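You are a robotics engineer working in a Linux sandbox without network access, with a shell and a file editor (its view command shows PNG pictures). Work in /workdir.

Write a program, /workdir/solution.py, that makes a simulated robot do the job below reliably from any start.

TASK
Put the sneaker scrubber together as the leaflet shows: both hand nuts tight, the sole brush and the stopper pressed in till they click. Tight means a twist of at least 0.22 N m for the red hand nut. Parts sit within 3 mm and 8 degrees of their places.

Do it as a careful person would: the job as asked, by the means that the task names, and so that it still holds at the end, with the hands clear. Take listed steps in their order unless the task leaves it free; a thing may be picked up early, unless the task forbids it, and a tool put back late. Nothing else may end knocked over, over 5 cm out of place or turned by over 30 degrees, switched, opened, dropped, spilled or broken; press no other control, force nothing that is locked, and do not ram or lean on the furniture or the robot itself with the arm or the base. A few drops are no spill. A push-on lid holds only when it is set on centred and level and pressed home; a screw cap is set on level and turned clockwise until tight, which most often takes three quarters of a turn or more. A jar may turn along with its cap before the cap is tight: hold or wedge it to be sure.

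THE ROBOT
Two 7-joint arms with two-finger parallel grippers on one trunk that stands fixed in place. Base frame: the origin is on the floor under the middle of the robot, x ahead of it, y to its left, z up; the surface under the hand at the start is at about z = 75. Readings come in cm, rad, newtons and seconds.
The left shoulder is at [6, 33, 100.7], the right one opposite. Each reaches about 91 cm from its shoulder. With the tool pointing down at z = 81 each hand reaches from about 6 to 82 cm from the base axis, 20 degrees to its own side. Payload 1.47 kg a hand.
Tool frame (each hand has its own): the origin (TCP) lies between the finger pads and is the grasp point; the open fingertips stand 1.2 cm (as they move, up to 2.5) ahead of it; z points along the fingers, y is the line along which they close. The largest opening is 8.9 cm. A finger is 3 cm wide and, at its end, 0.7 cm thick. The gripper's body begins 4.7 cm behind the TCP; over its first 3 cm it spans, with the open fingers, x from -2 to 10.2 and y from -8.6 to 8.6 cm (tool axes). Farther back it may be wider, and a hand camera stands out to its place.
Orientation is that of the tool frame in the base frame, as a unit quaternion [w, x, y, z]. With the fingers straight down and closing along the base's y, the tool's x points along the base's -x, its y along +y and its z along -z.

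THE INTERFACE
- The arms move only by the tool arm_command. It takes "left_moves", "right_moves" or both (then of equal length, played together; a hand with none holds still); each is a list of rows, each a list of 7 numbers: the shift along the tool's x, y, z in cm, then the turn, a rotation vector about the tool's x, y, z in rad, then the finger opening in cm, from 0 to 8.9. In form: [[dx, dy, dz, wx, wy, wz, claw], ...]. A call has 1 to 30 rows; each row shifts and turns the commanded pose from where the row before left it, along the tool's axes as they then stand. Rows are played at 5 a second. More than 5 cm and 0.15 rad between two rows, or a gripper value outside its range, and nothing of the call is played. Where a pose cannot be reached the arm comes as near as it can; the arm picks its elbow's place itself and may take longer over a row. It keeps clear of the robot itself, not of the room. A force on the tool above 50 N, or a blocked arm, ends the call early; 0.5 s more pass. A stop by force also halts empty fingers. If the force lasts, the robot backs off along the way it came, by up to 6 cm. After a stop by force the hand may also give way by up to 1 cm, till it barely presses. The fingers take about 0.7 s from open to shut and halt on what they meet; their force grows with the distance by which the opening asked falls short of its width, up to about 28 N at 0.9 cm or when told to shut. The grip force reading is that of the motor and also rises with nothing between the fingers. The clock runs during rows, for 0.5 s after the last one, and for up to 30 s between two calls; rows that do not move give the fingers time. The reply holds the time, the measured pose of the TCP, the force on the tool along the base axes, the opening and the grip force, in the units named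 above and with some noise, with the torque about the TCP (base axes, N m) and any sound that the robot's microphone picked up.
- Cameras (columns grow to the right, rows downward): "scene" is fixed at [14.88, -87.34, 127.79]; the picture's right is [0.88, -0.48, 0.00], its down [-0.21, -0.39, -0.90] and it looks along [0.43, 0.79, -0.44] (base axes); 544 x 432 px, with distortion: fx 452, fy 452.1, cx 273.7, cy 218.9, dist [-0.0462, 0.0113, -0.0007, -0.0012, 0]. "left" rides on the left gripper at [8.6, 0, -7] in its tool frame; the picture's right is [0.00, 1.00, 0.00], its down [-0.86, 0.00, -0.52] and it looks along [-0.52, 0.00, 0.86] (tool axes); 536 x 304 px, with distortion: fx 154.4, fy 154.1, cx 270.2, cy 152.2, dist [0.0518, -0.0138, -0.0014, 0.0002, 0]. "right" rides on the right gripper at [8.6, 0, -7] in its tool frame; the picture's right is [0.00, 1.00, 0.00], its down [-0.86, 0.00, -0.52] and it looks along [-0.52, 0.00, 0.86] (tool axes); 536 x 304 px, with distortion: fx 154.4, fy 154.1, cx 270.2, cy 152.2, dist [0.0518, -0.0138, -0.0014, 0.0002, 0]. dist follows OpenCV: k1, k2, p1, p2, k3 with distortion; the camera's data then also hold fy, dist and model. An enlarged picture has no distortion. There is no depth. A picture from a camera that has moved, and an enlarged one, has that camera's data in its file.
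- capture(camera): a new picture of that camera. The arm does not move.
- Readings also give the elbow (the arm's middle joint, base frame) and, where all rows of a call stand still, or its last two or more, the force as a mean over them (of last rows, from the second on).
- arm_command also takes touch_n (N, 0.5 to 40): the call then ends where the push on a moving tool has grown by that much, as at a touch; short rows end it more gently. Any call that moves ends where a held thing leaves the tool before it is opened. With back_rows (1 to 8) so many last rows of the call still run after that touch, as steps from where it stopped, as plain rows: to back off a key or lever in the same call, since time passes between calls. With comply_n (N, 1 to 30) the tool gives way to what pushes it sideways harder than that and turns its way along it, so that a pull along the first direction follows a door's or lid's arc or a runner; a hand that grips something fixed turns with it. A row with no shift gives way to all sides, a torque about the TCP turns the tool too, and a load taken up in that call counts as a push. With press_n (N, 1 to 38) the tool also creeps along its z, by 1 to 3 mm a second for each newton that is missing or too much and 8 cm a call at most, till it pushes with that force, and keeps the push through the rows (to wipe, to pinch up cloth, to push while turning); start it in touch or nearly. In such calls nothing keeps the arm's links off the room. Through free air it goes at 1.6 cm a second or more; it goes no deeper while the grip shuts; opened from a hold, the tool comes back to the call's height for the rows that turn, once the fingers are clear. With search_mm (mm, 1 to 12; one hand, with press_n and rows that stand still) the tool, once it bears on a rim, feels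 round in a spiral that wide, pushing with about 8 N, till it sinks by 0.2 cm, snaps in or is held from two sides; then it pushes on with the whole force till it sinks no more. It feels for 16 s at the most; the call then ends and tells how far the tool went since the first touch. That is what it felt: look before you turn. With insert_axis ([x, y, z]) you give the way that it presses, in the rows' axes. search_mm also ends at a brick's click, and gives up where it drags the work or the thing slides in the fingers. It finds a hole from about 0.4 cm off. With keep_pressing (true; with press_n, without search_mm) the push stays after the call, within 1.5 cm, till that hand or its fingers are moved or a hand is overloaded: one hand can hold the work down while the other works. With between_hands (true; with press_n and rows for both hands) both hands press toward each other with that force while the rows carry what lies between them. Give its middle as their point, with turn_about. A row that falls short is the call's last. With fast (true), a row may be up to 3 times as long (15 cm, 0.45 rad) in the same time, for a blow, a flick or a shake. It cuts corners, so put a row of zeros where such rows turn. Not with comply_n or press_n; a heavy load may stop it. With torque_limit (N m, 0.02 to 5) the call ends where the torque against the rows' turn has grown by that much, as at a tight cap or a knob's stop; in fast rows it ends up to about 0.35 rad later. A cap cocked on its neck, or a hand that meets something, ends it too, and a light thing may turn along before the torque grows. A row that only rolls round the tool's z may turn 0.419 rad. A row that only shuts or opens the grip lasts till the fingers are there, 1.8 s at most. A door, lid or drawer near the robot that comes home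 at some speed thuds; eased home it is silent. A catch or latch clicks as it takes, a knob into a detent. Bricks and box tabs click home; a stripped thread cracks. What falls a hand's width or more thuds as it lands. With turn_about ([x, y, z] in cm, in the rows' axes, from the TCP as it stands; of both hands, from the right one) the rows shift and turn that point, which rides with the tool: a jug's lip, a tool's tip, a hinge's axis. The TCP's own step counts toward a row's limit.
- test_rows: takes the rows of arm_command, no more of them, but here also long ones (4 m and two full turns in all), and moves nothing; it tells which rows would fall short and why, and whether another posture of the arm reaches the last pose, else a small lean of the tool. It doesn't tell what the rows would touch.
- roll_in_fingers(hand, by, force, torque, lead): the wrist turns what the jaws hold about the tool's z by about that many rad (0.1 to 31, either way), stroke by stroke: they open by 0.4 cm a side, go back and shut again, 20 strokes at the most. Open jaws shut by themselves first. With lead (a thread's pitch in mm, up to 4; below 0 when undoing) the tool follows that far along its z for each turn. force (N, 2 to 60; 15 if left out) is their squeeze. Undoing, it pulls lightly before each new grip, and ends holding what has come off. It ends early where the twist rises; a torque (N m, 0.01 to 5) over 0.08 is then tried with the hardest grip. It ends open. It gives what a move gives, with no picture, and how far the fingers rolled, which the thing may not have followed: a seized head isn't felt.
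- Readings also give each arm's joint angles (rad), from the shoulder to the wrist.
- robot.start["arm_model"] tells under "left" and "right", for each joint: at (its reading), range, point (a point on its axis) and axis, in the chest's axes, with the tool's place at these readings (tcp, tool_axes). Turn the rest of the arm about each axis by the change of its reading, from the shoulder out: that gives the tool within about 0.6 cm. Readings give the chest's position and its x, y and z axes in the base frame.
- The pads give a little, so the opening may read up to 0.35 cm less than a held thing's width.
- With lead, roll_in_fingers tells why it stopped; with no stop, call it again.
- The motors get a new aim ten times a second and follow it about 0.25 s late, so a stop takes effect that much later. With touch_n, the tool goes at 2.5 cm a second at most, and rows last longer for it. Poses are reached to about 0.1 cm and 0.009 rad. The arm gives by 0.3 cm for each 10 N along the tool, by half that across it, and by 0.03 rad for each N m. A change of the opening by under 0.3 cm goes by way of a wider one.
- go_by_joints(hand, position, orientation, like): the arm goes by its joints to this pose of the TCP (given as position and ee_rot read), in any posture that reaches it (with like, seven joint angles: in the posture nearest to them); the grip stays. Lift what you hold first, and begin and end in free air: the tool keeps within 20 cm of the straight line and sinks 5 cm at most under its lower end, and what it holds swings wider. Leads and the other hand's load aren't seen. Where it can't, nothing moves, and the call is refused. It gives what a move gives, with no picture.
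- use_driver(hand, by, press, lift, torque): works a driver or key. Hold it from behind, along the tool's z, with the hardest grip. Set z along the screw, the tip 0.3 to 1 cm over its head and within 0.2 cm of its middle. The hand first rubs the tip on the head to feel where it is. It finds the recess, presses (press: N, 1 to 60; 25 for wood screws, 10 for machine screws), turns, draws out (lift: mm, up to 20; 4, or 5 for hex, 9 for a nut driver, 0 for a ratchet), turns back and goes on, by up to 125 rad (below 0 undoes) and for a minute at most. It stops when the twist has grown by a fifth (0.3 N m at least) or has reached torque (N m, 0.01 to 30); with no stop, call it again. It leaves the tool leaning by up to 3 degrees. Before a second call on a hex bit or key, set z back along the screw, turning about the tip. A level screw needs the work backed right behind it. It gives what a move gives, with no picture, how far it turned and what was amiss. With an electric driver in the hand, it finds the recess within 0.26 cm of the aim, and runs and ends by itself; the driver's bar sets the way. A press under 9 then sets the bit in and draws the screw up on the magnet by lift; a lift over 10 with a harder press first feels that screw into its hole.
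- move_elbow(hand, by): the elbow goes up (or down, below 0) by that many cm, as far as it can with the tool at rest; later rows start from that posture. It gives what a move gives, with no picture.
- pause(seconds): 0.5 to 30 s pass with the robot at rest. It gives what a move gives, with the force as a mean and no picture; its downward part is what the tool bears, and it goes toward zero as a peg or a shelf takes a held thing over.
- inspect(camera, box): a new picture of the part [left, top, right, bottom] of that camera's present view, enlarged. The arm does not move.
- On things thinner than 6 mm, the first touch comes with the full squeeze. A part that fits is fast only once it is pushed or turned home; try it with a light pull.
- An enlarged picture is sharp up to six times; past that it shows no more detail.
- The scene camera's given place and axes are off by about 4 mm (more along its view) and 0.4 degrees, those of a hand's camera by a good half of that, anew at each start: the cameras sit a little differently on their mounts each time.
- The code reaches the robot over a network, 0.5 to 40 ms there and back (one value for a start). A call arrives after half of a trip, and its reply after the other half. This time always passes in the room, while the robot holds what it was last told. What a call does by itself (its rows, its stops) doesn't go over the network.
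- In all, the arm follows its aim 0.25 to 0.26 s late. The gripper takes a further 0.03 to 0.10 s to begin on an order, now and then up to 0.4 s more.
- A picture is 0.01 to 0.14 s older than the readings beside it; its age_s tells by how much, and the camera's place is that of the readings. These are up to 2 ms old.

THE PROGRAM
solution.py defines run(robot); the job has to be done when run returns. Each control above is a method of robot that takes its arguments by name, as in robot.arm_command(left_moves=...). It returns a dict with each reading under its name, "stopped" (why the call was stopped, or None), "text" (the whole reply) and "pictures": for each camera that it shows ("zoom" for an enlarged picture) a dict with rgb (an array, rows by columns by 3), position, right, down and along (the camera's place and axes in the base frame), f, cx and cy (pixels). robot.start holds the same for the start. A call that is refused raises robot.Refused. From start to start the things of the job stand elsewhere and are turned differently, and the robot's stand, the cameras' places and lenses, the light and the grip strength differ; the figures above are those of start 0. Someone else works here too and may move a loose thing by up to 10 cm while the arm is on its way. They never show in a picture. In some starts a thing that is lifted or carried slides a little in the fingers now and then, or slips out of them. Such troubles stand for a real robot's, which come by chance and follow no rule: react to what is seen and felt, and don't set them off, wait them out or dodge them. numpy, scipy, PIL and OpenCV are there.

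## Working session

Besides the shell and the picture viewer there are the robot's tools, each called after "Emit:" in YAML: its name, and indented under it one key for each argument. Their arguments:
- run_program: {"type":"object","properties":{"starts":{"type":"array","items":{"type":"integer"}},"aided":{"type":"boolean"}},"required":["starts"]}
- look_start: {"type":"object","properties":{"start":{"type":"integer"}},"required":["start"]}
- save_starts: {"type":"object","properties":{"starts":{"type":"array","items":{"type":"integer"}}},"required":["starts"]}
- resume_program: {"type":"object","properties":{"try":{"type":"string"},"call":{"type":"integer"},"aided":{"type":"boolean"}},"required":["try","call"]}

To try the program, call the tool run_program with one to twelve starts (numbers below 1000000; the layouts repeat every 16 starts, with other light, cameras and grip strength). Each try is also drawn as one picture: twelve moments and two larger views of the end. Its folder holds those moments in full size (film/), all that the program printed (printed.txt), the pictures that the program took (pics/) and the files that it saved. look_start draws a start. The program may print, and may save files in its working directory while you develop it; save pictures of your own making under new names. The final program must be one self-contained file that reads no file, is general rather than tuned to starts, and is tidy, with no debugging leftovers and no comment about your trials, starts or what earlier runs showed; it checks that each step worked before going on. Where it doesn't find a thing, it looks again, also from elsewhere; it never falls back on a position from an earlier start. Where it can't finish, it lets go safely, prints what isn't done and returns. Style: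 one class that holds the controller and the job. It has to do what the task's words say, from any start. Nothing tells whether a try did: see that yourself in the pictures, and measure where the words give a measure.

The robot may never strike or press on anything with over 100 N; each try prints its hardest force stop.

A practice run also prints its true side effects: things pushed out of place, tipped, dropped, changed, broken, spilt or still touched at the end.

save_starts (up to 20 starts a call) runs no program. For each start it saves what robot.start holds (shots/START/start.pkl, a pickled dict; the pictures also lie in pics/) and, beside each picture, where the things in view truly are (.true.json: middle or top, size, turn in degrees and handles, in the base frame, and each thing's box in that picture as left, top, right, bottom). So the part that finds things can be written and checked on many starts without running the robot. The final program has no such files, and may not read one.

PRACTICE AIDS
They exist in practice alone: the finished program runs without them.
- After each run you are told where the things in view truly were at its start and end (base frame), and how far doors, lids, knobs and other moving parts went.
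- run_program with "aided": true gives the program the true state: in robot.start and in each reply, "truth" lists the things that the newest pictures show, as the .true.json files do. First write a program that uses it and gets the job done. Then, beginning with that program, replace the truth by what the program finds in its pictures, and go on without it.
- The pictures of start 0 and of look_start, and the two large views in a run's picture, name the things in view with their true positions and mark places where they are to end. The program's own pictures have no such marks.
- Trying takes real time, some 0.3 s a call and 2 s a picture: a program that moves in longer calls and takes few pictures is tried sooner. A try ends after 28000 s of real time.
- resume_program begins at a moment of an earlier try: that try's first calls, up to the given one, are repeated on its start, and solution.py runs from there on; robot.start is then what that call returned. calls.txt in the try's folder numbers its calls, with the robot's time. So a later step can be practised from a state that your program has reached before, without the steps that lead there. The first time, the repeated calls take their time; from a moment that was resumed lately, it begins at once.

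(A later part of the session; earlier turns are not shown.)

Emit:
run_program:
  starts: [33,36,37,24,26,29,31]
  aided: true

```text
start 33: the program ran to its end; ended at 1349 s after 881 calls; force stops 0; side effects: none; picture: runs/018_start33/film.png
truly, at the start (base frame, cm): scrubber base middle [67.6, -1.1, 85.0], turned -84.0 degrees; orange splash ring middle [54.5, -16.4, 75.5], turned 44.0 degrees; orange splash ring middle [84.0, 19.9, 75.5], turned 64.0 degrees; black brush middle [59.4, 23.1, 76.6], turned -54.0 degrees; black brush middle [51.6, -38.7, 76.6], turned -149.0 degrees; yellow brush middle [48.5, -26.3, 76.6], turned -88.0 degrees; yellow brush middle [58.9, 40.6, 76.6], turned 34.0 degrees; blue spacer middle [55.3, 8.4, 75.9], turned -16.0 degrees; blue spacer middle [78.8, -39.7, 75.9], turned -115.0 degrees; white brush middle [44.6, 21.5, 76.6], turned -150.0 degrees; white brush middle [68.0, -24.8, 76.6], turned -94.0 degrees; steel clamp ring middle [55.1, -5.9, 75.4], turned 44.0 degrees; steel clamp ring middle [85.0, 33.7, 75.4], turned 53.0 degrees; red hand nut middle [49.3, 11.8, 76.2], turned 39.0 degrees; red hand nut middle [72.7, -33.7, 76.2], turned -67.0 degrees; green sole brush middle [45.9, 1.2, 76.5], turned -68.0 degrees
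truly, at the end (base frame, cm): scrubber base middle [67.6, -1.1, 85.0], turned -84.0 degrees; orange splash ring middle [68.5, -10.3, 80.9], turned 34.0 degrees; orange splash ring middle [66.7, 8.1, 80.9], turned 37.0 degrees; black brush middle [66.7, 8.1, 83.0], turned -85.0 degrees; black brush middle [68.5, -10.2, 83.0], turned -87.0 degrees; yellow brush middle [68.5, -10.2, 86.2], turned -85.0 degrees; yellow brush middle [66.7, 8.1, 86.2], turned -25.0 degrees; blue spacer middle [66.7, 8.1, 88.7], turned -25.0 degrees; blue spacer middle [68.5, -10.2, 88.6], turned -86.0 degrees; white brush middle [66.7, 8.1, 91.2], turned -145.0 degrees; white brush middle [68.5, -10.2, 91.1], turned -87.0 degrees; steel clamp ring middle [68.5, -10.1, 93.1], turned 33.0 degrees; steel clamp ring middle [66.7, 8.0, 93.2], turned 37.0 degrees; red hand nut middle [68.5, -10.2, 94.7], turned -89.0 degrees; red hand nut middle [87.8, -54.1, 76.2], turned 167.0 degrees; green sole brush middle [69.0, -0.9, 81.5], turned -85.0 degrees
yellow brush: stopped in row 12 (left hand): the held thing left the tool; the commanded pose is now the measured one
hand nut: stopped in row 13 (right hand): the held thing left the tool; the commanded pose is now the measured one
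hand nut: the hand met something
hand nut: none is in sight
hand nut: the hand met something
hand nut: the hand met something
hand nut: the hand met something
hand nut: none is in sight
hand nut: it does not go down the spindle
hand nut: none is in sight
hand nut: it does not go down the spindle
Not done: hand nut

start 36: the program ran to its end; ended at 1014 s after 562 calls; force stops 0; side effects: none; picture: runs/018_start36/film.png
truly, at the start (base frame, cm): scrubber base middle [55.0, 1.1, 85.0], turned -98.0 degrees; orange splash ring middle [31.8, -13.3, 75.5], turned 0.0 degrees; orange splash ring middle [60.3, 22.4, 75.5], turned -173.0 degrees; black brush middle [52.7, 33.7, 76.6], turned -28.0 degrees; black brush middle [46.0, -34.5, 76.6], turned -113.0 degrees; yellow brush middle [62.5, -23.6, 76.6], turned 96.0 degrees; yellow brush middle [79.3, 25.8, 76.6], turned -76.0 degrees; blue spacer middle [67.9, -0.4, 75.9], turned 148.0 degrees; blue spacer middle [60.4, -44.1, 75.9], turned 25.0 degrees; white brush middle [32.9, 27.8, 76.6], turned 16.0 degrees; white brush middle [50.1, -23.3, 76.6], turned -107.0 degrees; steel clamp ring middle [39.6, -20.6, 75.4], turned -2.0 degrees; steel clamp ring middle [36.2, 16.9, 75.4], turned 97.0 degrees; red hand nut middle [42.7, 11.9, 76.2], turned -157.0 degrees; red hand nut middle [70.3, -34.6, 76.2], turned 62.0 degrees; green sole brush middle [38.8, 3.4, 76.5], turned -41.0 degrees
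truly, at the end (base frame, cm): scrubber base middle [55.0, 1.1, 85.0], turned -98.0 degrees; orange splash ring middle [53.6, -7.9, 80.9], turned 20.0 degrees; orange splash ring middle [56.3, 10.2, 80.9], turned -161.0 degrees; black brush middle [56.3, 10.2, 83.0], turned -41.0 degrees; black brush middle [53.7, -7.9, 83.0], turned -101.0 degrees; yellow brush middle [53.6, -8.0, 86.2], turned 139.0 degrees; yellow brush middle [56.3, 10.2, 86.1], turned -160.0 degrees; blue spacer middle [56.3, 10.2, 88.6], turned -162.0 degrees; blue spacer middle [53.7, -8.0, 88.6], turned 79.0 degrees; white brush middle [56.3, 10.2, 91.1], turned -41.0 degrees; white brush middle [53.6, -7.9, 91.1], turned -100.0 degrees; steel clamp ring middle [53.7, -7.9, 93.1], turned 19.0 degrees; steel clamp ring middle [56.4, 10.2, 93.1], turned 80.0 degrees; red hand nut middle [56.3, 10.2, 94.7], turned 84.0 degrees; red hand nut middle [53.6, -8.0, 94.7], turned -16.0 degrees; green sole brush middle [56.4, 0.9, 81.5], turned 81.0 degrees
The scrubber is assembled.

start 37: the program ran to its end; ended at 1020 s after 561 calls; force stops 0; side effects: none; picture: runs/018_start37/film.png
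truly, at the start (base frame, cm): scrubber base middle [59.8, -6.2, 85.0], turned -90.0 degrees; orange splash ring middle [37.8, -13.3, 75.5], turned -159.0 degrees; orange splash ring middle [71.5, 21.7, 75.5], turned -158.0 degrees; black brush middle [60.9, 21.5, 76.6], turned -80.0 degrees; black brush middle [44.6, -44.1, 76.6], turned -5.0 degrees; yellow brush middle [43.5, -23.2, 76.6], turned -76.0 degrees; yellow brush middle [44.7, 34.3, 76.6], turned 173.0 degrees; blue spacer middle [48.4, 14.1, 75.9], turned 56.0 degrees; blue spacer middle [62.7, -45.3, 75.9], turned -90.0 degrees; white brush middle [39.3, 13.6, 76.6], turned -25.0 degrees; white brush middle [55.4, -31.3, 76.6], turned -114.0 degrees; steel clamp ring middle [64.1, -39.0, 75.4], turned -4.0 degrees; steel clamp ring middle [69.6, 11.9, 75.4], turned 86.0 degrees; red hand nut middle [42.0, -6.7, 76.2], turned -5.0 degrees; red hand nut middle [65.9, -29.5, 76.2], turned 72.0 degrees; green sole brush middle [41.3, 0.3, 76.5], turned -71.0 degrees
truly, at the end (base frame, cm): scrubber base middle [59.8, -6.2, 85.0], turned -90.0 degrees; orange splash ring middle [59.8, -15.4, 80.9], turned -151.0 degrees; orange splash ring middle [59.8, 3.0, 80.9], turned -152.0 degrees; black brush middle [59.8, 3.0, 83.0], turned -92.0 degrees; black brush middle [59.8, -15.4, 83.0], turned 28.0 degrees; yellow brush middle [59.8, -15.4, 86.2], turned -92.0 degrees; yellow brush middle [59.7, 3.0, 86.2], turned 148.0 degrees; blue spacer middle [59.8, 3.0, 88.7], turned 28.0 degrees; blue spacer middle [59.8, -15.5, 88.7], turned -92.0 degrees; white brush middle [59.8, 3.0, 91.1], turned -34.0 degrees; white brush middle [59.8, -15.4, 91.1], turned -90.0 degrees; steel clamp ring middle [59.8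, -15.4, 93.1], turned 28.0 degrees; steel clamp ring middle [59.9, 3.0, 93.1], turned 88.0 degrees; red hand nut middle [59.8, 3.0, 94.7], turned -98.0 degrees; red hand nut middle [59.8, -15.4, 94.7], turned 18.0 degrees; green sole brush middle [61.2, -6.2, 81.5], turned -90.0 degrees
white brush: stopped in row 7 (right hand): the held thing left the tool; the commanded pose is now the measured one
The scrubber is assembled.

start 24: the program ran to its end; ended at 1010 s after 546 calls; force stops 0; side effects: none; picture: runs/018_start24/film.png
truly, at the start (base frame, cm): scrubber base middle [54.1, -3.8, 85.0], turned -88.0 degrees; orange splash ring middle [31.8, -15.3, 75.5], turned 128.0 degrees; orange splash ring middle [49.2, 31.6, 75.5], turned 93.0 degrees; black brush middle [47.9, 18.7, 76.6], turned 55.0 degrees; black brush middle [40.3, -40.8, 76.6], turned -113.0 degrees; yellow brush middle [35.4, -24.9, 76.6], turned -99.0 degrees; yellow brush middle [31.9, 31.1, 76.6], turned -67.0 degrees; blue spacer middle [37.3, -0.2, 75.9], turned 103.0 degrees; blue spacer middle [30.2, -39.9, 75.9], turned -106.0 degrees; white brush middle [34.4, 12.5, 76.6], turned 90.0 degrees; white brush middle [54.0, -36.0, 76.6], turned 109.0 degrees; steel clamp ring middle [47.8, -23.4, 75.4], turned 105.0 degrees; steel clamp ring middle [41.6, 34.9, 75.4], turned 92.0 degrees; red hand nut middle [58.9, 15.4, 76.2], turned 121.0 degrees; red hand nut middle [68.2, -33.9, 76.2], turned -23.0 degrees; green sole brush middle [32.5, -7.6, 76.5], turned 91.0 degrees
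truly, at the end (base frame, cm): scrubber base middle [54.0, -3.8, 85.0], turned -88.0 degrees; orange splash ring middle [54.4, -12.9, 80.9], turned 151.0 degrees; orange splash ring middle [53.7, 5.4, 80.9], turned 33.0 degrees; black brush middle [53.7, 5.5, 83.0], turned 30.0 degrees; black brush middle [54.4, -13.0, 83.0], turned -90.0 degrees; yellow brush middle [54.4, -13.0, 86.2], turned -89.0 degrees; yellow brush middle [53.7, 5.4, 86.2], turned -149.0 degrees; blue spacer middle [53.7, 5.4, 88.7], turned 90.0 degrees; blue spacer middle [54.4, -13.0, 88.6], turned -30.0 degrees; white brush middle [53.7, 5.4, 91.1], turned 88.0 degrees; white brush middle [54.4, -13.0, 91.1], turned 151.0 degrees; steel clamp ring middle [54.5, -13.0, 93.1], turned 91.0 degrees; steel clamp ring middle [53.7, 5.5, 93.1], turned 27.0 degrees; red hand nut middle [53.7, 5.4, 94.7], turned 30.0 degrees; red hand nut middle [54.4, -13.0, 94.7], turned -90.0 degrees; green sole brush middle [55.4, -3.7, 81.5], turned -88.0 degrees
The scrubber is assembled.

start 26: the program ran to its end; ended at 1087 s after 622 calls; force stops 0; side effects: none; picture: runs/018_start26/film.png
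truly, at the start (base frame, cm): scrubber base middle [67.7, -5.7, 85.0], turned 92.0 degrees; orange splash ring middle [50.4, -20.3, 75.5], turned 175.0 degrees; orange splash ring middle [80.6, 21.0, 75.5], turned 156.0 degrees; black brush middle [57.2, 16.2, 76.6], turned -70.0 degrees; black brush middle [54.7, -41.0, 76.6], turned 162.0 degrees; yellow brush middle [41.8, -42.2, 76.6], turned 25.0 degrees; yellow brush middle [53.5, 31.0, 76.6], turned -151.0 degrees; blue spacer middle [40.5, 0.8, 75.9], turned -97.0 degrees; blue spacer middle [70.8, -44.3, 75.9], turned -46.0 degrees; white brush middle [42.4, 20.1, 76.6], turned -84.0 degrees; white brush middle [60.1, -29.1, 76.6], turned -104.0 degrees; steel clamp ring middle [48.0, -13.3, 75.4], turned -55.0 degrees; steel clamp ring middle [63.3, 27.2, 75.4], turned 108.0 degrees; red hand nut middle [36.7, 6.8, 76.2], turned 0.0 degrees; red hand nut middle [50.9, -28.9, 76.2], turned 28.0 degrees; green sole brush middle [52.6, 0.4, 76.5], turned 105.0 degrees
truly, at the end (base frame, cm): scrubber base middle [67.7, -5.7, 85.0], turned 92.0 degrees; orange splash ring middle [68.0, -14.9, 80.9], turned -149.0 degrees; orange splash ring middle [67.3, 3.5, 80.9], turned 149.0 degrees; black brush middle [67.3, 3.5, 83.0], turned -88.0 degrees; black brush middle [68.0, -14.9, 83.0], turned -149.0 degrees; yellow brush middle [68.1, -14.9, 86.2], turned 91.0 degrees; yellow brush middle [67.3, 3.5, 86.1], turned 151.0 degrees; blue spacer middle [67.3, 3.5, 88.6], turned -90.0 degrees; blue spacer middle [68.1, -14.9, 88.6], turned -29.0 degrees; white brush middle [67.3, 3.5, 91.1], turned -94.0 degrees; white brush middle [68.1, -14.9, 91.1], turned -90.0 degrees; steel clamp ring middle [68.1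, -14.9, 93.1], turned -90.0 degrees; steel clamp ring middle [67.4, 3.5, 93.1], turned 91.0 degrees; red hand nut middle [67.3, 3.5, 94.7], turned -121.0 degrees; red hand nut middle [68.1, -14.9, 94.7], turned -48.0 degrees; green sole brush middle [66.3, -5.8, 81.5], turned 93.0 degrees
steel ring: stopped in row 8 (right hand): the held thing left the tool; the commanded pose is now the measured one
The scrubber is assembled.

start 29: the program ran to its end; ended at 1032 s after 583 calls; force stops 0; side effects: none; picture: runs/018_start29/film.png
truly, at the start (base frame, cm): scrubber base middle [64.5, -5.7, 85.0], turned -94.0 degrees; orange splash ring middle [67.6, -36.9, 75.5], turned 179.0 degrees; orange splash ring middle [77.7, 16.2, 75.5], turned 111.0 degrees; black brush middle [63.6, 21.6, 76.6], turned -45.0 degrees; black brush middle [49.6, -44.4, 76.6], turned 10.0 degrees; yellow brush middle [48.5, -29.9, 76.6], turned -129.0 degrees; yellow brush middle [74.6, 36.1, 76.6], turned 163.0 degrees; blue spacer middle [51.8, -20.4, 75.9], turned -165.0 degrees; blue spacer middle [75.5, -27.3, 75.9], turned -14.0 degrees; white brush middle [48.6, 13.5, 76.6], turned -17.0 degrees; white brush middle [62.9, -28.3, 76.6], turned -109.0 degrees; steel clamp ring middle [70.2, -48.2, 75.4], turned -131.0 degrees; steel clamp ring middle [46.0, 27.4, 75.4], turned 7.0 degrees; red hand nut middle [45.4, 5.3, 76.2], turned 8.0 degrees; red hand nut middle [75.3, -34.7, 76.2], turned 29.0 degrees; green sole brush middle [49.5, -13.7, 76.5], turned -84.0 degrees
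truly, at the end (base frame, cm): scrubber base middle [64.5, -5.7, 85.0], turned -94.0 degrees; orange splash ring middle [63.9, -14.9, 80.9], turned -154.0 degrees; orange splash ring middle [65.1, 3.5, 80.9], turned 86.0 degrees; black brush middle [65.1, 3.4, 83.0], turned -95.0 degrees; black brush middle [63.9, -14.9, 83.0], turned 24.0 degrees; yellow brush middle [64.0, -14.9, 86.1], turned -94.0 degrees; yellow brush middle [65.1, 3.4, 86.2], turned 145.0 degrees; blue spacer middle [65.1, 3.5, 88.6], turned -155.0 degrees; blue spacer middle [63.9, -14.9, 88.6], turned 24.0 degrees; white brush middle [65.1, 3.4, 91.1], turned -36.0 degrees; white brush middle [63.9, -14.9, 91.1], turned -95.0 degrees; steel clamp ring middle [64.0, -14.9, 93.1], turned -96.0 degrees; steel clamp ring middle [65.2, 3.4, 93.1], turned -37.0 degrees; red hand nut middle [65.1, 3.5, 94.7], turned -102.0 degrees; red hand nut middle [63.9, -14.9, 94.7], turned -53.0 degrees; green sole brush middle [65.9, -5.8, 81.5], turned -94.0 degrees
The scrubber is assembled.

start 31: the program ran to its end; ended at 1078 s after 598 calls; force stops 0; side effects: none; picture: runs/018_start31/film.png
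truly, at the start (base frame, cm): scrubber base middle [51.0, -6.0, 85.0], turned -90.0 degrees; orange splash ring middle [36.8, -18.3, 75.5], turned 72.0 degrees; orange splash ring middle [58.3, 18.8, 75.5], turned 123.0 degrees; black brush middle [46.8, 16.1, 76.6], turned -76.0 degrees; black brush middle [48.5, -40.4, 76.6], turned 93.0 degrees; yellow brush middle [33.1, -33.6, 76.6], turned -23.0 degrees; yellow brush middle [37.7, 29.9, 76.6], turned 30.0 degrees; blue spacer middle [37.7, 8.1, 75.9], turned -43.0 degrees; blue spacer middle [68.1, -25.1, 75.9], turned 34.0 degrees; white brush middle [35.0, 16.5, 76.6], turned -73.0 degrees; white brush middle [44.6, -28.0, 76.6], turned -106.0 degrees; steel clamp ring middle [39.6, -4.4, 75.4], turned 9.0 degrees; steel clamp ring middle [49.1, 33.7, 75.4], turned 14.0 degrees; red hand nut middle [29.0, 24.4, 76.2], turned -86.0 degrees; red hand nut middle [61.7, -0.4, 76.2], turned -15.0 degrees; green sole brush middle [31.5, -1.1, 76.5], turned -46.0 degrees
truly, at the end (base frame, cm): scrubber base middle [51.0, -6.0, 85.0], turned -90.0 degrees; orange splash ring middle [51.0, -15.2, 80.9], turned 89.0 degrees; orange splash ring middle [51.0, 3.2, 80.9], turned 88.0 degrees; black brush middle [51.0, 3.2, 83.0], turned -92.0 degrees; black brush middle [51.0, -15.2, 83.0], turned 88.0 degrees; yellow brush middle [51.0, -15.2, 86.2], turned 30.0 degrees; yellow brush middle [51.0, 3.2, 86.1], turned -32.0 degrees; blue spacer middle [51.0, 3.2, 88.6], turned -33.0 degrees; blue spacer middle [50.9, -15.2, 88.6], turned 88.0 degrees; white brush middle [51.0, 3.2, 91.1], turned -91.0 degrees; white brush middle [51.0, -15.2, 91.1], turned -92.0 degrees; steel clamp ring middle [51.0, -15.1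, 93.1], turned -32.0 degrees; steel clamp ring middle [51.0, 3.2, 93.1], turned -34.0 degrees; red hand nut middle [51.0, 3.2, 94.7], turned 122.0 degrees; red hand nut middle [51.0, -15.2, 94.7], turned -143.0 degrees; green sole brush middle [52.4, -6.0, 81.5], turned 90.0 degrees
white brush: stopped in row 8 (left hand): the held thing left the tool; the commanded pose is now the measured one
white brush: stopped in row 9 (left hand): the held thing left the tool; the commanded pose is now the measured one
The scrubber is assembled.
```

```bash
cd /workdir; grep -n "left the tool" runs/018_start33/log.txt | head; n=$(grep -n "left the tool" runs/018_start33/log.txt | tail -1 | cut -d: -f1); tail -n +$((n-10)) runs/018_start33/log.txt | grep -v "leaflet\|fit_base" | cut -c1-230 | head -120
```

```text
80:  320.5 #200    > arm_command ['heard: thud', 'stopped in row 12 (left hand): the held thing left the tool']
81:  323.2 #200 !!! SETBACK in install stopped in row 12 (left hand): the held thing left the tool; the commanded pose is now the measured one [0.0, 4.68]
161:  561.3 #370    > arm_command ['heard: thud', 'stopped in row 13 (right hand): the held thing left the tool']
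162:  564.4 #370 !!! SETBACK in install stopped in row 13 (right hand): the held thing left the tool; the commanded pose is now the measured one [5.32, 0.01]
  540.7 #352   line_up [-0.02  0.03 95.67] F [-0.5  0.  -0.8] w 4.03 q [ 0.06  0.23  0.33  2.09 -0.05  0.05 -0.05]
  544.9 #354   thread [-0.06 -0.08 92.77] F [-0.2 -0.8  1.8] w 4.03 q [ 0.11  0.29  0.27  2.11 -0.08 -0.03 -0.03]
  548.0 #358   spot steel ring [66.69  8.08 92.8 ] [-0.02 -0.04  0.  ] yaw -24.3 score 0.45
  548.0 #358 DONE steel ring
  550.3 #362 route hand nut right cost 0.0 tilt/pick/put [45.  5. 35.] 
  553.4 #364   spot hand nut [ 72.83 -33.74  75.  ] [-0.16  0.    0.  ] yaw 173.4 score 0.93
  553.4 #365 route hand nut right cost -0.5 tilt/pick/put [45.  5. 35.] 
  556.5 #367   spot hand nut [ 72.68 -33.74  75.  ] [-0.09 -0.1   0.  ] yaw 173.2 score 0.93
  561.3 #370    > arm_command ['heard: thud', 'stopped in row 13 (right hand): the held thing left the tool']
  564.4 #370 !!! SETBACK in install stopped in row 13 (right hand): the held thing left the tool; the commanded pose is now the measured one [5.32, 0.01]
  571.0 #377 [('hand nut', 49.2, 11.8, 0.95)]
  572.7 #379 [('hand nut', 87.4, -54.1, 0.58), ('hand nut', 49.2, 11.8, 0.95)]
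  574.7 #381 route hand nut right cost 10.4 tilt/pick/put [ 45. -35.  -5.] 
  578.7 #383   spot hand nut [ 87.37 -54.08  75.  ] [ 0.31 -0.1   0.  ] yaw 0.0 score 0.96
  578.7 #384 route hand nut right cost 10.5 tilt/pick/put [ 45. -35.  -5.] 
  581.7 #386   spot hand nut [ 87.68 -54.18  75.  ] [-0.09  0.02  0.  ] yaw 173.1 score 0.96
  581.7 #387    > arm_command ['stopped in row 6 (right hand): TOUCH']
  583.3 #387      stop at [ 19.27 -43.91  77.97] F [-0.3  0.7  0. ]
  583.3 #387 !!! SETBACK in install the hand met something [5.32, 4.65]
  592.9 #395 [('hand nut', 49.2, 11.8, 0.95)]
  594.2 #397 [('hand nut', 49.2, 11.8, 0.95)]
  596.8 #399 [('hand nut', 49.2, 11.8, 0.95)]
  599.3 #401 [('hand nut', 49.2, 11.8, 0.95)]
  601.9 #403 [('hand nut', 49.2, 11.8, 0.95)]
  607.0 #406 [('hand nut', 49.2, 11.8, 0.95)]
  611.2 #409 [('hand nut', 49.2, 11.8, 0.95)]
  615.4 #412 [('hand nut', 49.7, 11.8, 0.64)]
  619.2 #415 [('hand nut', 49.7, 11.8, 0.64)]
  623.6 #418 [('hand nut', 49.3, 11.7, 0.92)]
  626.6 #420 [('hand nut', 49.3, 11.7, 0.92)]
  628.5 #422 [('hand nut', 49.2, 11.8, 0.88)]
  632.9 #425 [('hand nut', 49.2, 11.8, 0.88)]
  635.4 #427 [('hand nut', 49.2, 11.8, 0.88)]
  638.4 #430 [('hand nut', 49.2, 11.9, 0.9)]
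  641.0 #432 [('hand nut', 49.2, 11.9, 0.9)]
  643.5 #434 [('hand nut', 49.2, 11.9, 0.9)]
  644.8 #436 route hand nut right cost 0.3 tilt/pick/put [45. 55. 25.] 
  648.9 #438   spot hand nut [49.24 11.87 75.  ] [ 0.07 -0.06  0.  ] yaw 99.1 score 0.92
  648.9 #439 route hand nut right cost -0.3 tilt/pick/put [45. 55. 25.] 
  651.9 #441   spot hand nut [49.31 11.81 75.  ] [-0.01 -0.15  0.  ] yaw 99.2 score 0.92
  665.0 #447   spot hand nut [ 68.56 -10.26  96.05] [-0.11 -0.2   0.  ] yaw 69.0 score 0.90
  666.1 #448   line_up [ 0.07 -0.09 95.76] F [-0.4 -0.4  0.3] w 3.27 q [ 0.09  0.25  0.28  2.05  0.12  0.07 -0.23]
  666.1 #449    > arm_command ['stopped in row 8 (right hand): TOUCH']
  668.2 #449      stop at [ 0.04  0.03 94.28] F [0.6 0.5 0.4]
  668.2 #449   thread [ 0.04  0.03 94.28] F [0.6 0.5 0.4] w 3.27 q [ 0.09  0.28  0.28  2.06  0.13  0.03 -0.24]
  671.1 #453   spot hand nut [ 68.46 -10.24  94.4 ] [-0.03 -0.1   0.  ] yaw 9.7 score 0.94
  673.5 #457 route hand nut right cost 14.3 tilt/pick/put [ 25.  75. -45.] 
  684.7 #462    sweep 0.00 z 94.39 T [0.04 0.06 0.07] F [-0.7  2.3 -0.3] w 3.38 [ 0.72  0.59 -0.34  1.31 -0.25  1.13  1.33]
  694.7 #466    sweep 0.33 z 94.31 T [-0.03  0.03  0.06] F [2.2 2.4 1.2] w 3.33 [ 0.7   0.59 -0.31  1.32 -0.26  1.13  1.33]
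  705.0 #470    sweep 0.67 z 94.29 T [-0.02  0.02  0.03] F [1.5 2.7 1.1] w 3.37 [ 0.69  0.58 -0.3   1.32 -0.28  1.12  1.35]
  714.9 #474    sweep 1.00 z 94.23 T [0.02 0.   0.01] F [-2.7 -1.3  0.1] w 3.37 [ 0.7   0.59 -0.32  1.32 -0.26  1.12  1.34]
  725.2 #478    sweep 1.33 z 94.28 T [-0.01 -0.01  0.06] F [2.1 2.2 0.1] w 3.35 [ 0.69  0.59 -0.3   1.31 -0.28  1.13  1.34]
  735.5 #482    sweep 1.67 z 94.15 T [0.   0.03 0.  ] F [ 2.9  3.1 -0.4] w 3.38 [ 0.7   0.59 -0.32  1.31 -0.26  1.13  1.33]
  745.8 #486    sweep 2.00 z 94.17 T [-0.01 -0.03 -0.02] F [-1.3  0.5 -0.3] w 3.35 [ 0.69  0.58 -0.29  1.32 -0.27  1.12  1.34]
  755.8 #490    sweep 2.33 z 94.18 T [0.02 0.1  0.07] F [3.9 1.4 1.3] w 3.34 [ 0.71  0.59 -0.33  1.32 -0.26  1.11  1.33]
  767.0 #494    sweep 2.67 z 94.10 T [ 0.01 -0.07  0.  ] F [2.6 0.7 0.4] w 3.37 [ 0.69  0.58 -0.3   1.33 -0.27  1.11  1.34]
  777.3 #498    sweep 3.00 z 94.01 T [0.1  0.06 0.02] F [-6.3 -0.9 -0.2] w 3.36 [ 0.68  0.59 -0.28  1.32 -0.28  1.12  1.35]
  787.6 #502    sweep 3.33 z 93.94 T [ 0.01  0.04 -0.03] F [ 0.8 -1.6  0.3] w 3.36 [ 0.67  0.59 -0.27  1.32 -0.29  1.12  1.35]
  797.4 #506    sweep 3.67 z 93.90 T [-0.04  0.1   0.04] F [1.8 2.  1. ] w 3.37 [ 0.67  0.58 -0.26  1.32 -0.3   1.12  1.36]
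  807.4 #510    sweep 4.00 z 93.92 T [0.01 0.08 0.01] F [3.3 3.2 0. ] w 3.36 [ 0.66  0.59 -0.26  1.32 -0.3   1.13  1.36]
  817.4 #514    sweep 4.33 z 93.89 T [0.06 0.06 0.06] F [1.1 2.9 1. ] w 3.32 [ 0.68  0.59 -0.29  1.32 -0.28  1.11  1.35]
  827.9 #518    sweep 4.67 z 93.73 T [0.09 0.17 0.06] F [-0.5  2.6  0.3] w 3.3 [ 0.67  0.59 -0.27  1.33 -0.29  1.11  1.36]
  837.7 #522    sweep 5.00 z 93.82 T [-0.05  0.16  0.  ] F [ 5.8  5.1 -0.1] w 3.28 [ 0.67  0.58 -0.27  1.33 -0.3   1.11  1.36]
  848.8 #526    sweep 5.33 z 93.72 T [0.04 0.06 0.01] F [-3.9  0.2  0.5] w 3.28 [ 0.66  0.58 -0.26  1.33 -0.3   1.11  1.36]
  861.5 #530    sweep 5.67 z 93.63 T [0.09 0.02 0.16] F [-0.7  3.6  0.2] w 3.26 [ 0.65  0.59 -0.24  1.32 -0.3   1.12  1.35]
  867.4 #534    > arm_command ['stopped in row 13 (right hand): the torque grew by the amount asked']
  872.7 #534    sweep 6.00 z 93.54 T [ 0.01  0.08 -0.2 ] F [-1.6  1.2 -0.5] w 3.3 [ 0.24  0.37  0.12  1.72 -0.03  0.62 -0.06]
  874.6 #535       twist 0.10 w 3.3
  875.7 #536       twist 0.20 w 3.3
  876.8 #537       twist 0.20 w 3.3
  877.9 #538       twist 0.20 w 3.3
  879.0 #539       twist 0.29 w 3.3
  880.1 #540       twist 0.16 w 3.3
  881.2 #541       twist 0.21 w 3.3
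  882.3 #542       twist 0.26 w 3.3
  883.4 #543       twist 0.26 w 3.3
  884.5 #544       twist 0.28 w 3.3
  885.6 #545       twist 0.44 w 3.3
  886.7 #546       twist 0.24 w 3.3
  887.8 #547       twist 0.43 w 3.3
  888.9 #548       twist 0.36 w 3.3
  893.3 #551   screw [-0.2  -0.04 98.26] F [-0.2 -0.5  0.4] w 5.14 q [ 0.53  0.39 -0.12  1.51 -0.29  0.92  0.84]
  893.3 #551 DONE hand nut
  898.7 #556 []
  900.3 #558 []
  902.8 #560 []
  905.4 #562 []
  907.9 #564 []
  912.5 #567 []
  915.7 #570 []
  918.3 #572 []
  921.9 #575 []
  924.5 #577 []
  928.8 #580 []
  933.0 #583 []
  936.5 #586 []
  940.5 #589 []
  943.1 #591 []
  945.6 #593 []
  948.2 #595 []
  950.1 #596 !!! SETBACK in install none is in sight [8.87, 8.89]
  952.2 #599 []
  953.8 #601 []
  956.3 #603 []
  958.9 #605 []
  961.4 #607 []
  965.2 #610 []
  968.4 #613 []
  970.9 #615 []
  974.6 #618 []
  977.1 #620 []
  981.6 #623 []
  985.8 #626 []
  989.2 #629 []
  993.2 #632 []
  995.8 #634 []
  998.3 #636 []
 1000.8 #638 [('hand nut', 87.4, -54.1, 0.52)]
 1002.8 #640 route hand nut right cost 12.4 tilt/pick/put [ 45. -35.  25.] 
 1006.8 #642   spot hand nut [ 87.41 -54.09  75.  ] [ 0.31 -0.06  0.  ] yaw 173.3 score 0.95
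```

View /workdir/runs/018_start33/film.png

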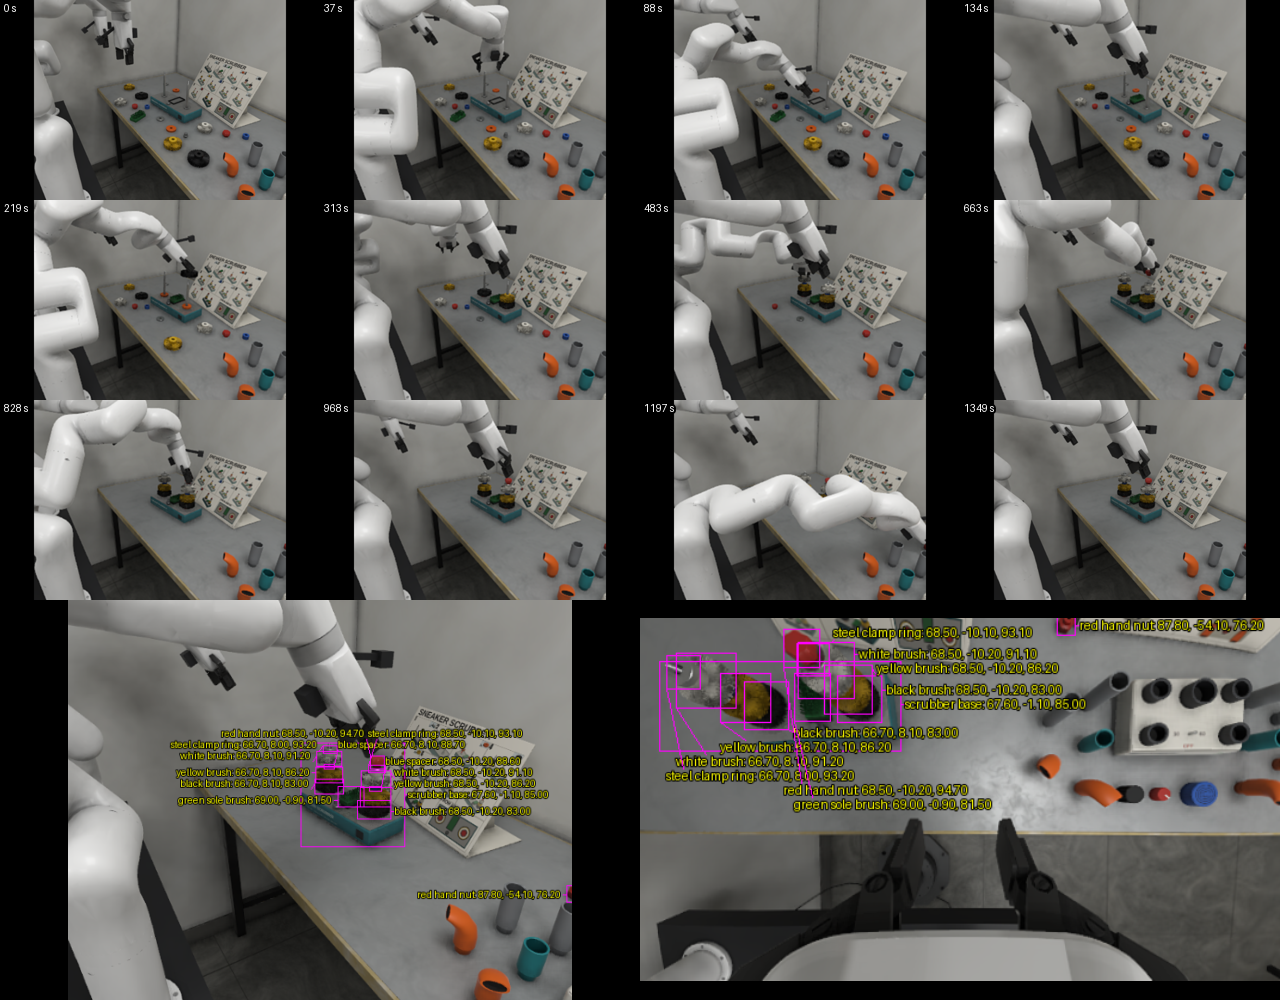

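```bash
cd /workdir; awk '$1>1000' runs/018_start33/log.txt | grep -v "leaflet\|fit_base\|\[\]$" | cut -c1-200 | head -90; cat dev/show.py; python3 -m dev.show runs/018_start33 3 0.7 367 379 383 386 441 447
```

```text
 1000.8 #638 [('hand nut', 87.4, -54.1, 0.52)]
 1002.8 #640 route hand nut right cost 12.4 tilt/pick/put [ 45. -35.  25.] 
 1006.8 #642   spot hand nut [ 87.41 -54.09  75.  ] [ 0.31 -0.06  0.  ] yaw 173.3 score 0.95
 1006.8 #643 route hand nut right cost 12.3 tilt/pick/put [ 45. -35.  25.] 
 1009.7 #645   spot hand nut [ 87.72 -54.15  75.  ] [-0.12  0.01  0.  ] yaw 172.7 score 0.96
 1009.7 #646    > arm_command ['stopped in row 9 (right hand): TOUCH']
 1012.0 #646      stop at [ 21.12 -62.18  76.7 ] F [-0.4  0.1 -0.4]
 1012.0 #646 !!! SETBACK in install the hand met something [8.87, 4.67]
 1021.7 #654 [('hand nut', 87.4, -54.1, 0.52)]
 1023.6 #656 route hand nut right cost 12.3 tilt/pick/put [ 45. -35.  25.] 
 1027.6 #658   spot hand nut [ 87.39 -54.1   75.  ] [ 0.32 -0.05  0.  ] yaw 172.9 score 0.95
 1027.6 #659 route hand nut right cost 12.2 tilt/pick/put [ 45. -35.  25.] 
 1030.5 #661   spot hand nut [ 87.71 -54.15  75.  ] [-0.13  0.03  0.  ] yaw 172.9 score 0.97
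 1030.5 #662    > arm_command ['stopped in row 10 (right hand): TOUCH']
 1033.1 #662      stop at [ 21.22 -62.26  76.29] F [1.2 0.4 0.1]
 1033.1 #662 !!! SETBACK in install the hand met something [8.87, 4.69]
 1042.1 #669 [('hand nut', 87.5, -54.1, 0.56)]
 1044.1 #671 route hand nut right cost 12.9 tilt/pick/put [ 45. -35.  25.] 
 1048.0 #673   spot hand nut [ 87.5  -54.12  75.  ] [ 0.24 -0.04  0.  ] yaw 172.6 score 0.97
 1048.0 #674 route hand nut right cost 12.5 tilt/pick/put [ 45. -35.  25.] 
 1051.0 #676   spot hand nut [ 87.75 -54.16  75.  ] [-0.13  0.01  0.  ] yaw 173.3 score 0.96
 1051.0 #677    > arm_command ['stopped in row 14 (right hand): TOUCH']
 1054.2 #677      stop at [ 21.   -62.23  75.  ] F [ 0.2  0.2 -0.8]
 1054.2 #677 !!! SETBACK in install the hand met something [8.87, 4.71]
 1112.6 #725 !!! SETBACK in install none is in sight [8.87, 8.85]
 1115.2 #728 [('hand nut', 87.5, -54.1, 0.65)]
 1117.2 #730 route hand nut right cost 12.7 tilt/pick/put [ 45. -35.  25.] 
 1121.2 #732   spot hand nut [ 87.48 -54.09  75.  ] [ 0.22 -0.03  0.  ] yaw 51.7 score 0.94
 1121.2 #733 route hand nut right cost 12.0 tilt/pick/put [ 45. -35.  25.] 
 1124.1 #735   spot hand nut [ 87.69 -54.12  75.  ] [-0.06 -0.02  0.  ] yaw 173.5 score 0.96
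 1138.6 #741   spot hand nut [66.62  8.13 95.99] [-0.04 -0.15  0.  ] yaw 174.5 score 0.93
 1139.7 #742   line_up [-0.06  0.06 95.68] F [-0.4  0.9 -0.3] w 3.39 q [ 0.23  0.5   0.42  1.66 -0.9   0.33  0.84]
 1139.7 #743    > arm_command ['stopped in row 8 (right hand): TOUCH']
 1142.0 #743      stop at [ 0.07  0.1  94.99] F [-0.7  0.   1.4]
 1185.9 #773 !!! SETBACK in thread it does not go down the spindle [8.87, 3.39]
 1257.8 #825 !!! SETBACK in install none is in sight [8.87, 8.86]
 1260.3 #828 [('hand nut', 87.5, -54.0, 0.5)]
 1262.3 #830 route hand nut right cost 12.7 tilt/pick/put [ 45. -35.  25.] 
 1266.2 #832   spot hand nut [ 87.5  -54.05  75.  ] [ 0.31 -0.04  0.  ] yaw 107.1 score 0.93
 1266.2 #833 route hand nut right cost 12.7 tilt/pick/put [ 45. -35.  25.] 
 1269.2 #835   spot hand nut [ 87.8  -54.09  75.  ] [-0.13 -0.02  0.  ] yaw 47.8 score 0.96
 1283.3 #841   spot hand nut [66.72  8.08 96.  ] [-0.04 -0.12  0.  ] yaw 170.4 score 0.94
 1284.5 #842   line_up [ 0.    0.01 95.68] F [ 0.  -0.6 -1.4] w 3.37 q [ 0.21  0.5   0.44  1.66 -0.92  0.34  0.86]
 1284.5 #843    > arm_command ['stopped in row 8 (right hand): TOUCH']
 1286.6 #843      stop at [-0.    0.06 95.01] F [1.7 0.3 0.8]
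 1289.0 #846    > arm_command ['stopped in row 7 (right hand): TOUCH']
 1291.1 #846      stop at [ 0.05  0.1  95.01] F [ 0.2 -0.7  0.7]
 1329.4 #872 !!! SETBACK in thread it does not go down the spindle [8.87, 3.37]
import sys,glob
from dev.util import *
d=glob.glob(f'runs/{sys.argv[1]}*')[0]
ims=[]
for n in sys.argv[4:]:
    dd=d
    if ':' in n: r,n=n.split(':'); dd=glob.glob(f'runs/{r}*')[0]
    v=load(f'{dd}/v{int(n):04d}.pkl');im=np.uint8(255*(v['rgb'][...,::-1]/255.)**.7);sc=float(sys.argv[3])
    im=cv2.resize(im,None,fx=sc,fy=sc,interpolation=cv2.INTER_AREA);cv2.putText(im,n,(3,14),0,.5,(0,0,255));ims.append(im)
cv2.imwrite('m1.png',tile(ims,int(sys.argv[2])))Traceback (most recent call last):
  File "<frozen runpy>", line 203, in _run_module_as_main
  File "<frozen runpy>", line 88, in _run_code
  File "/workdir/dev/show.py", line 3, in <module>
    d=glob.glob(f'runs/{sys.argv[1]}*')[0]
      ~~~~~~~~~~~~~~~~~~~~~~~~~~~~~~~~~^^^
IndexError: list index out of range
```

View /workdir/m1.png

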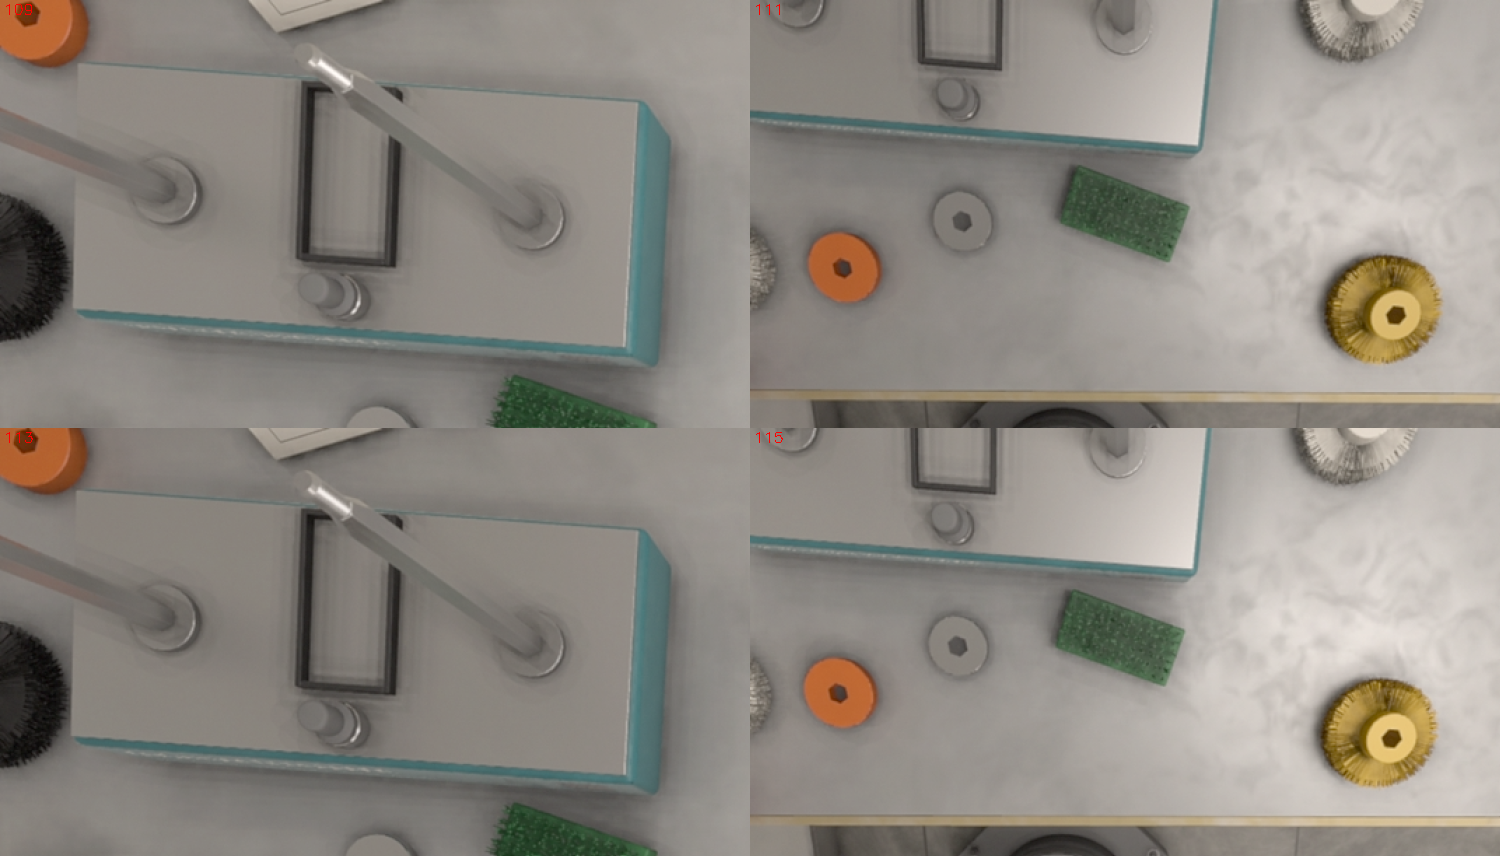

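```bash
cd /workdir; python3 -m dev.show 018_start33 3 0.9 367 379 383 386 441 447 642 735 741
```

```text
(no output)
```

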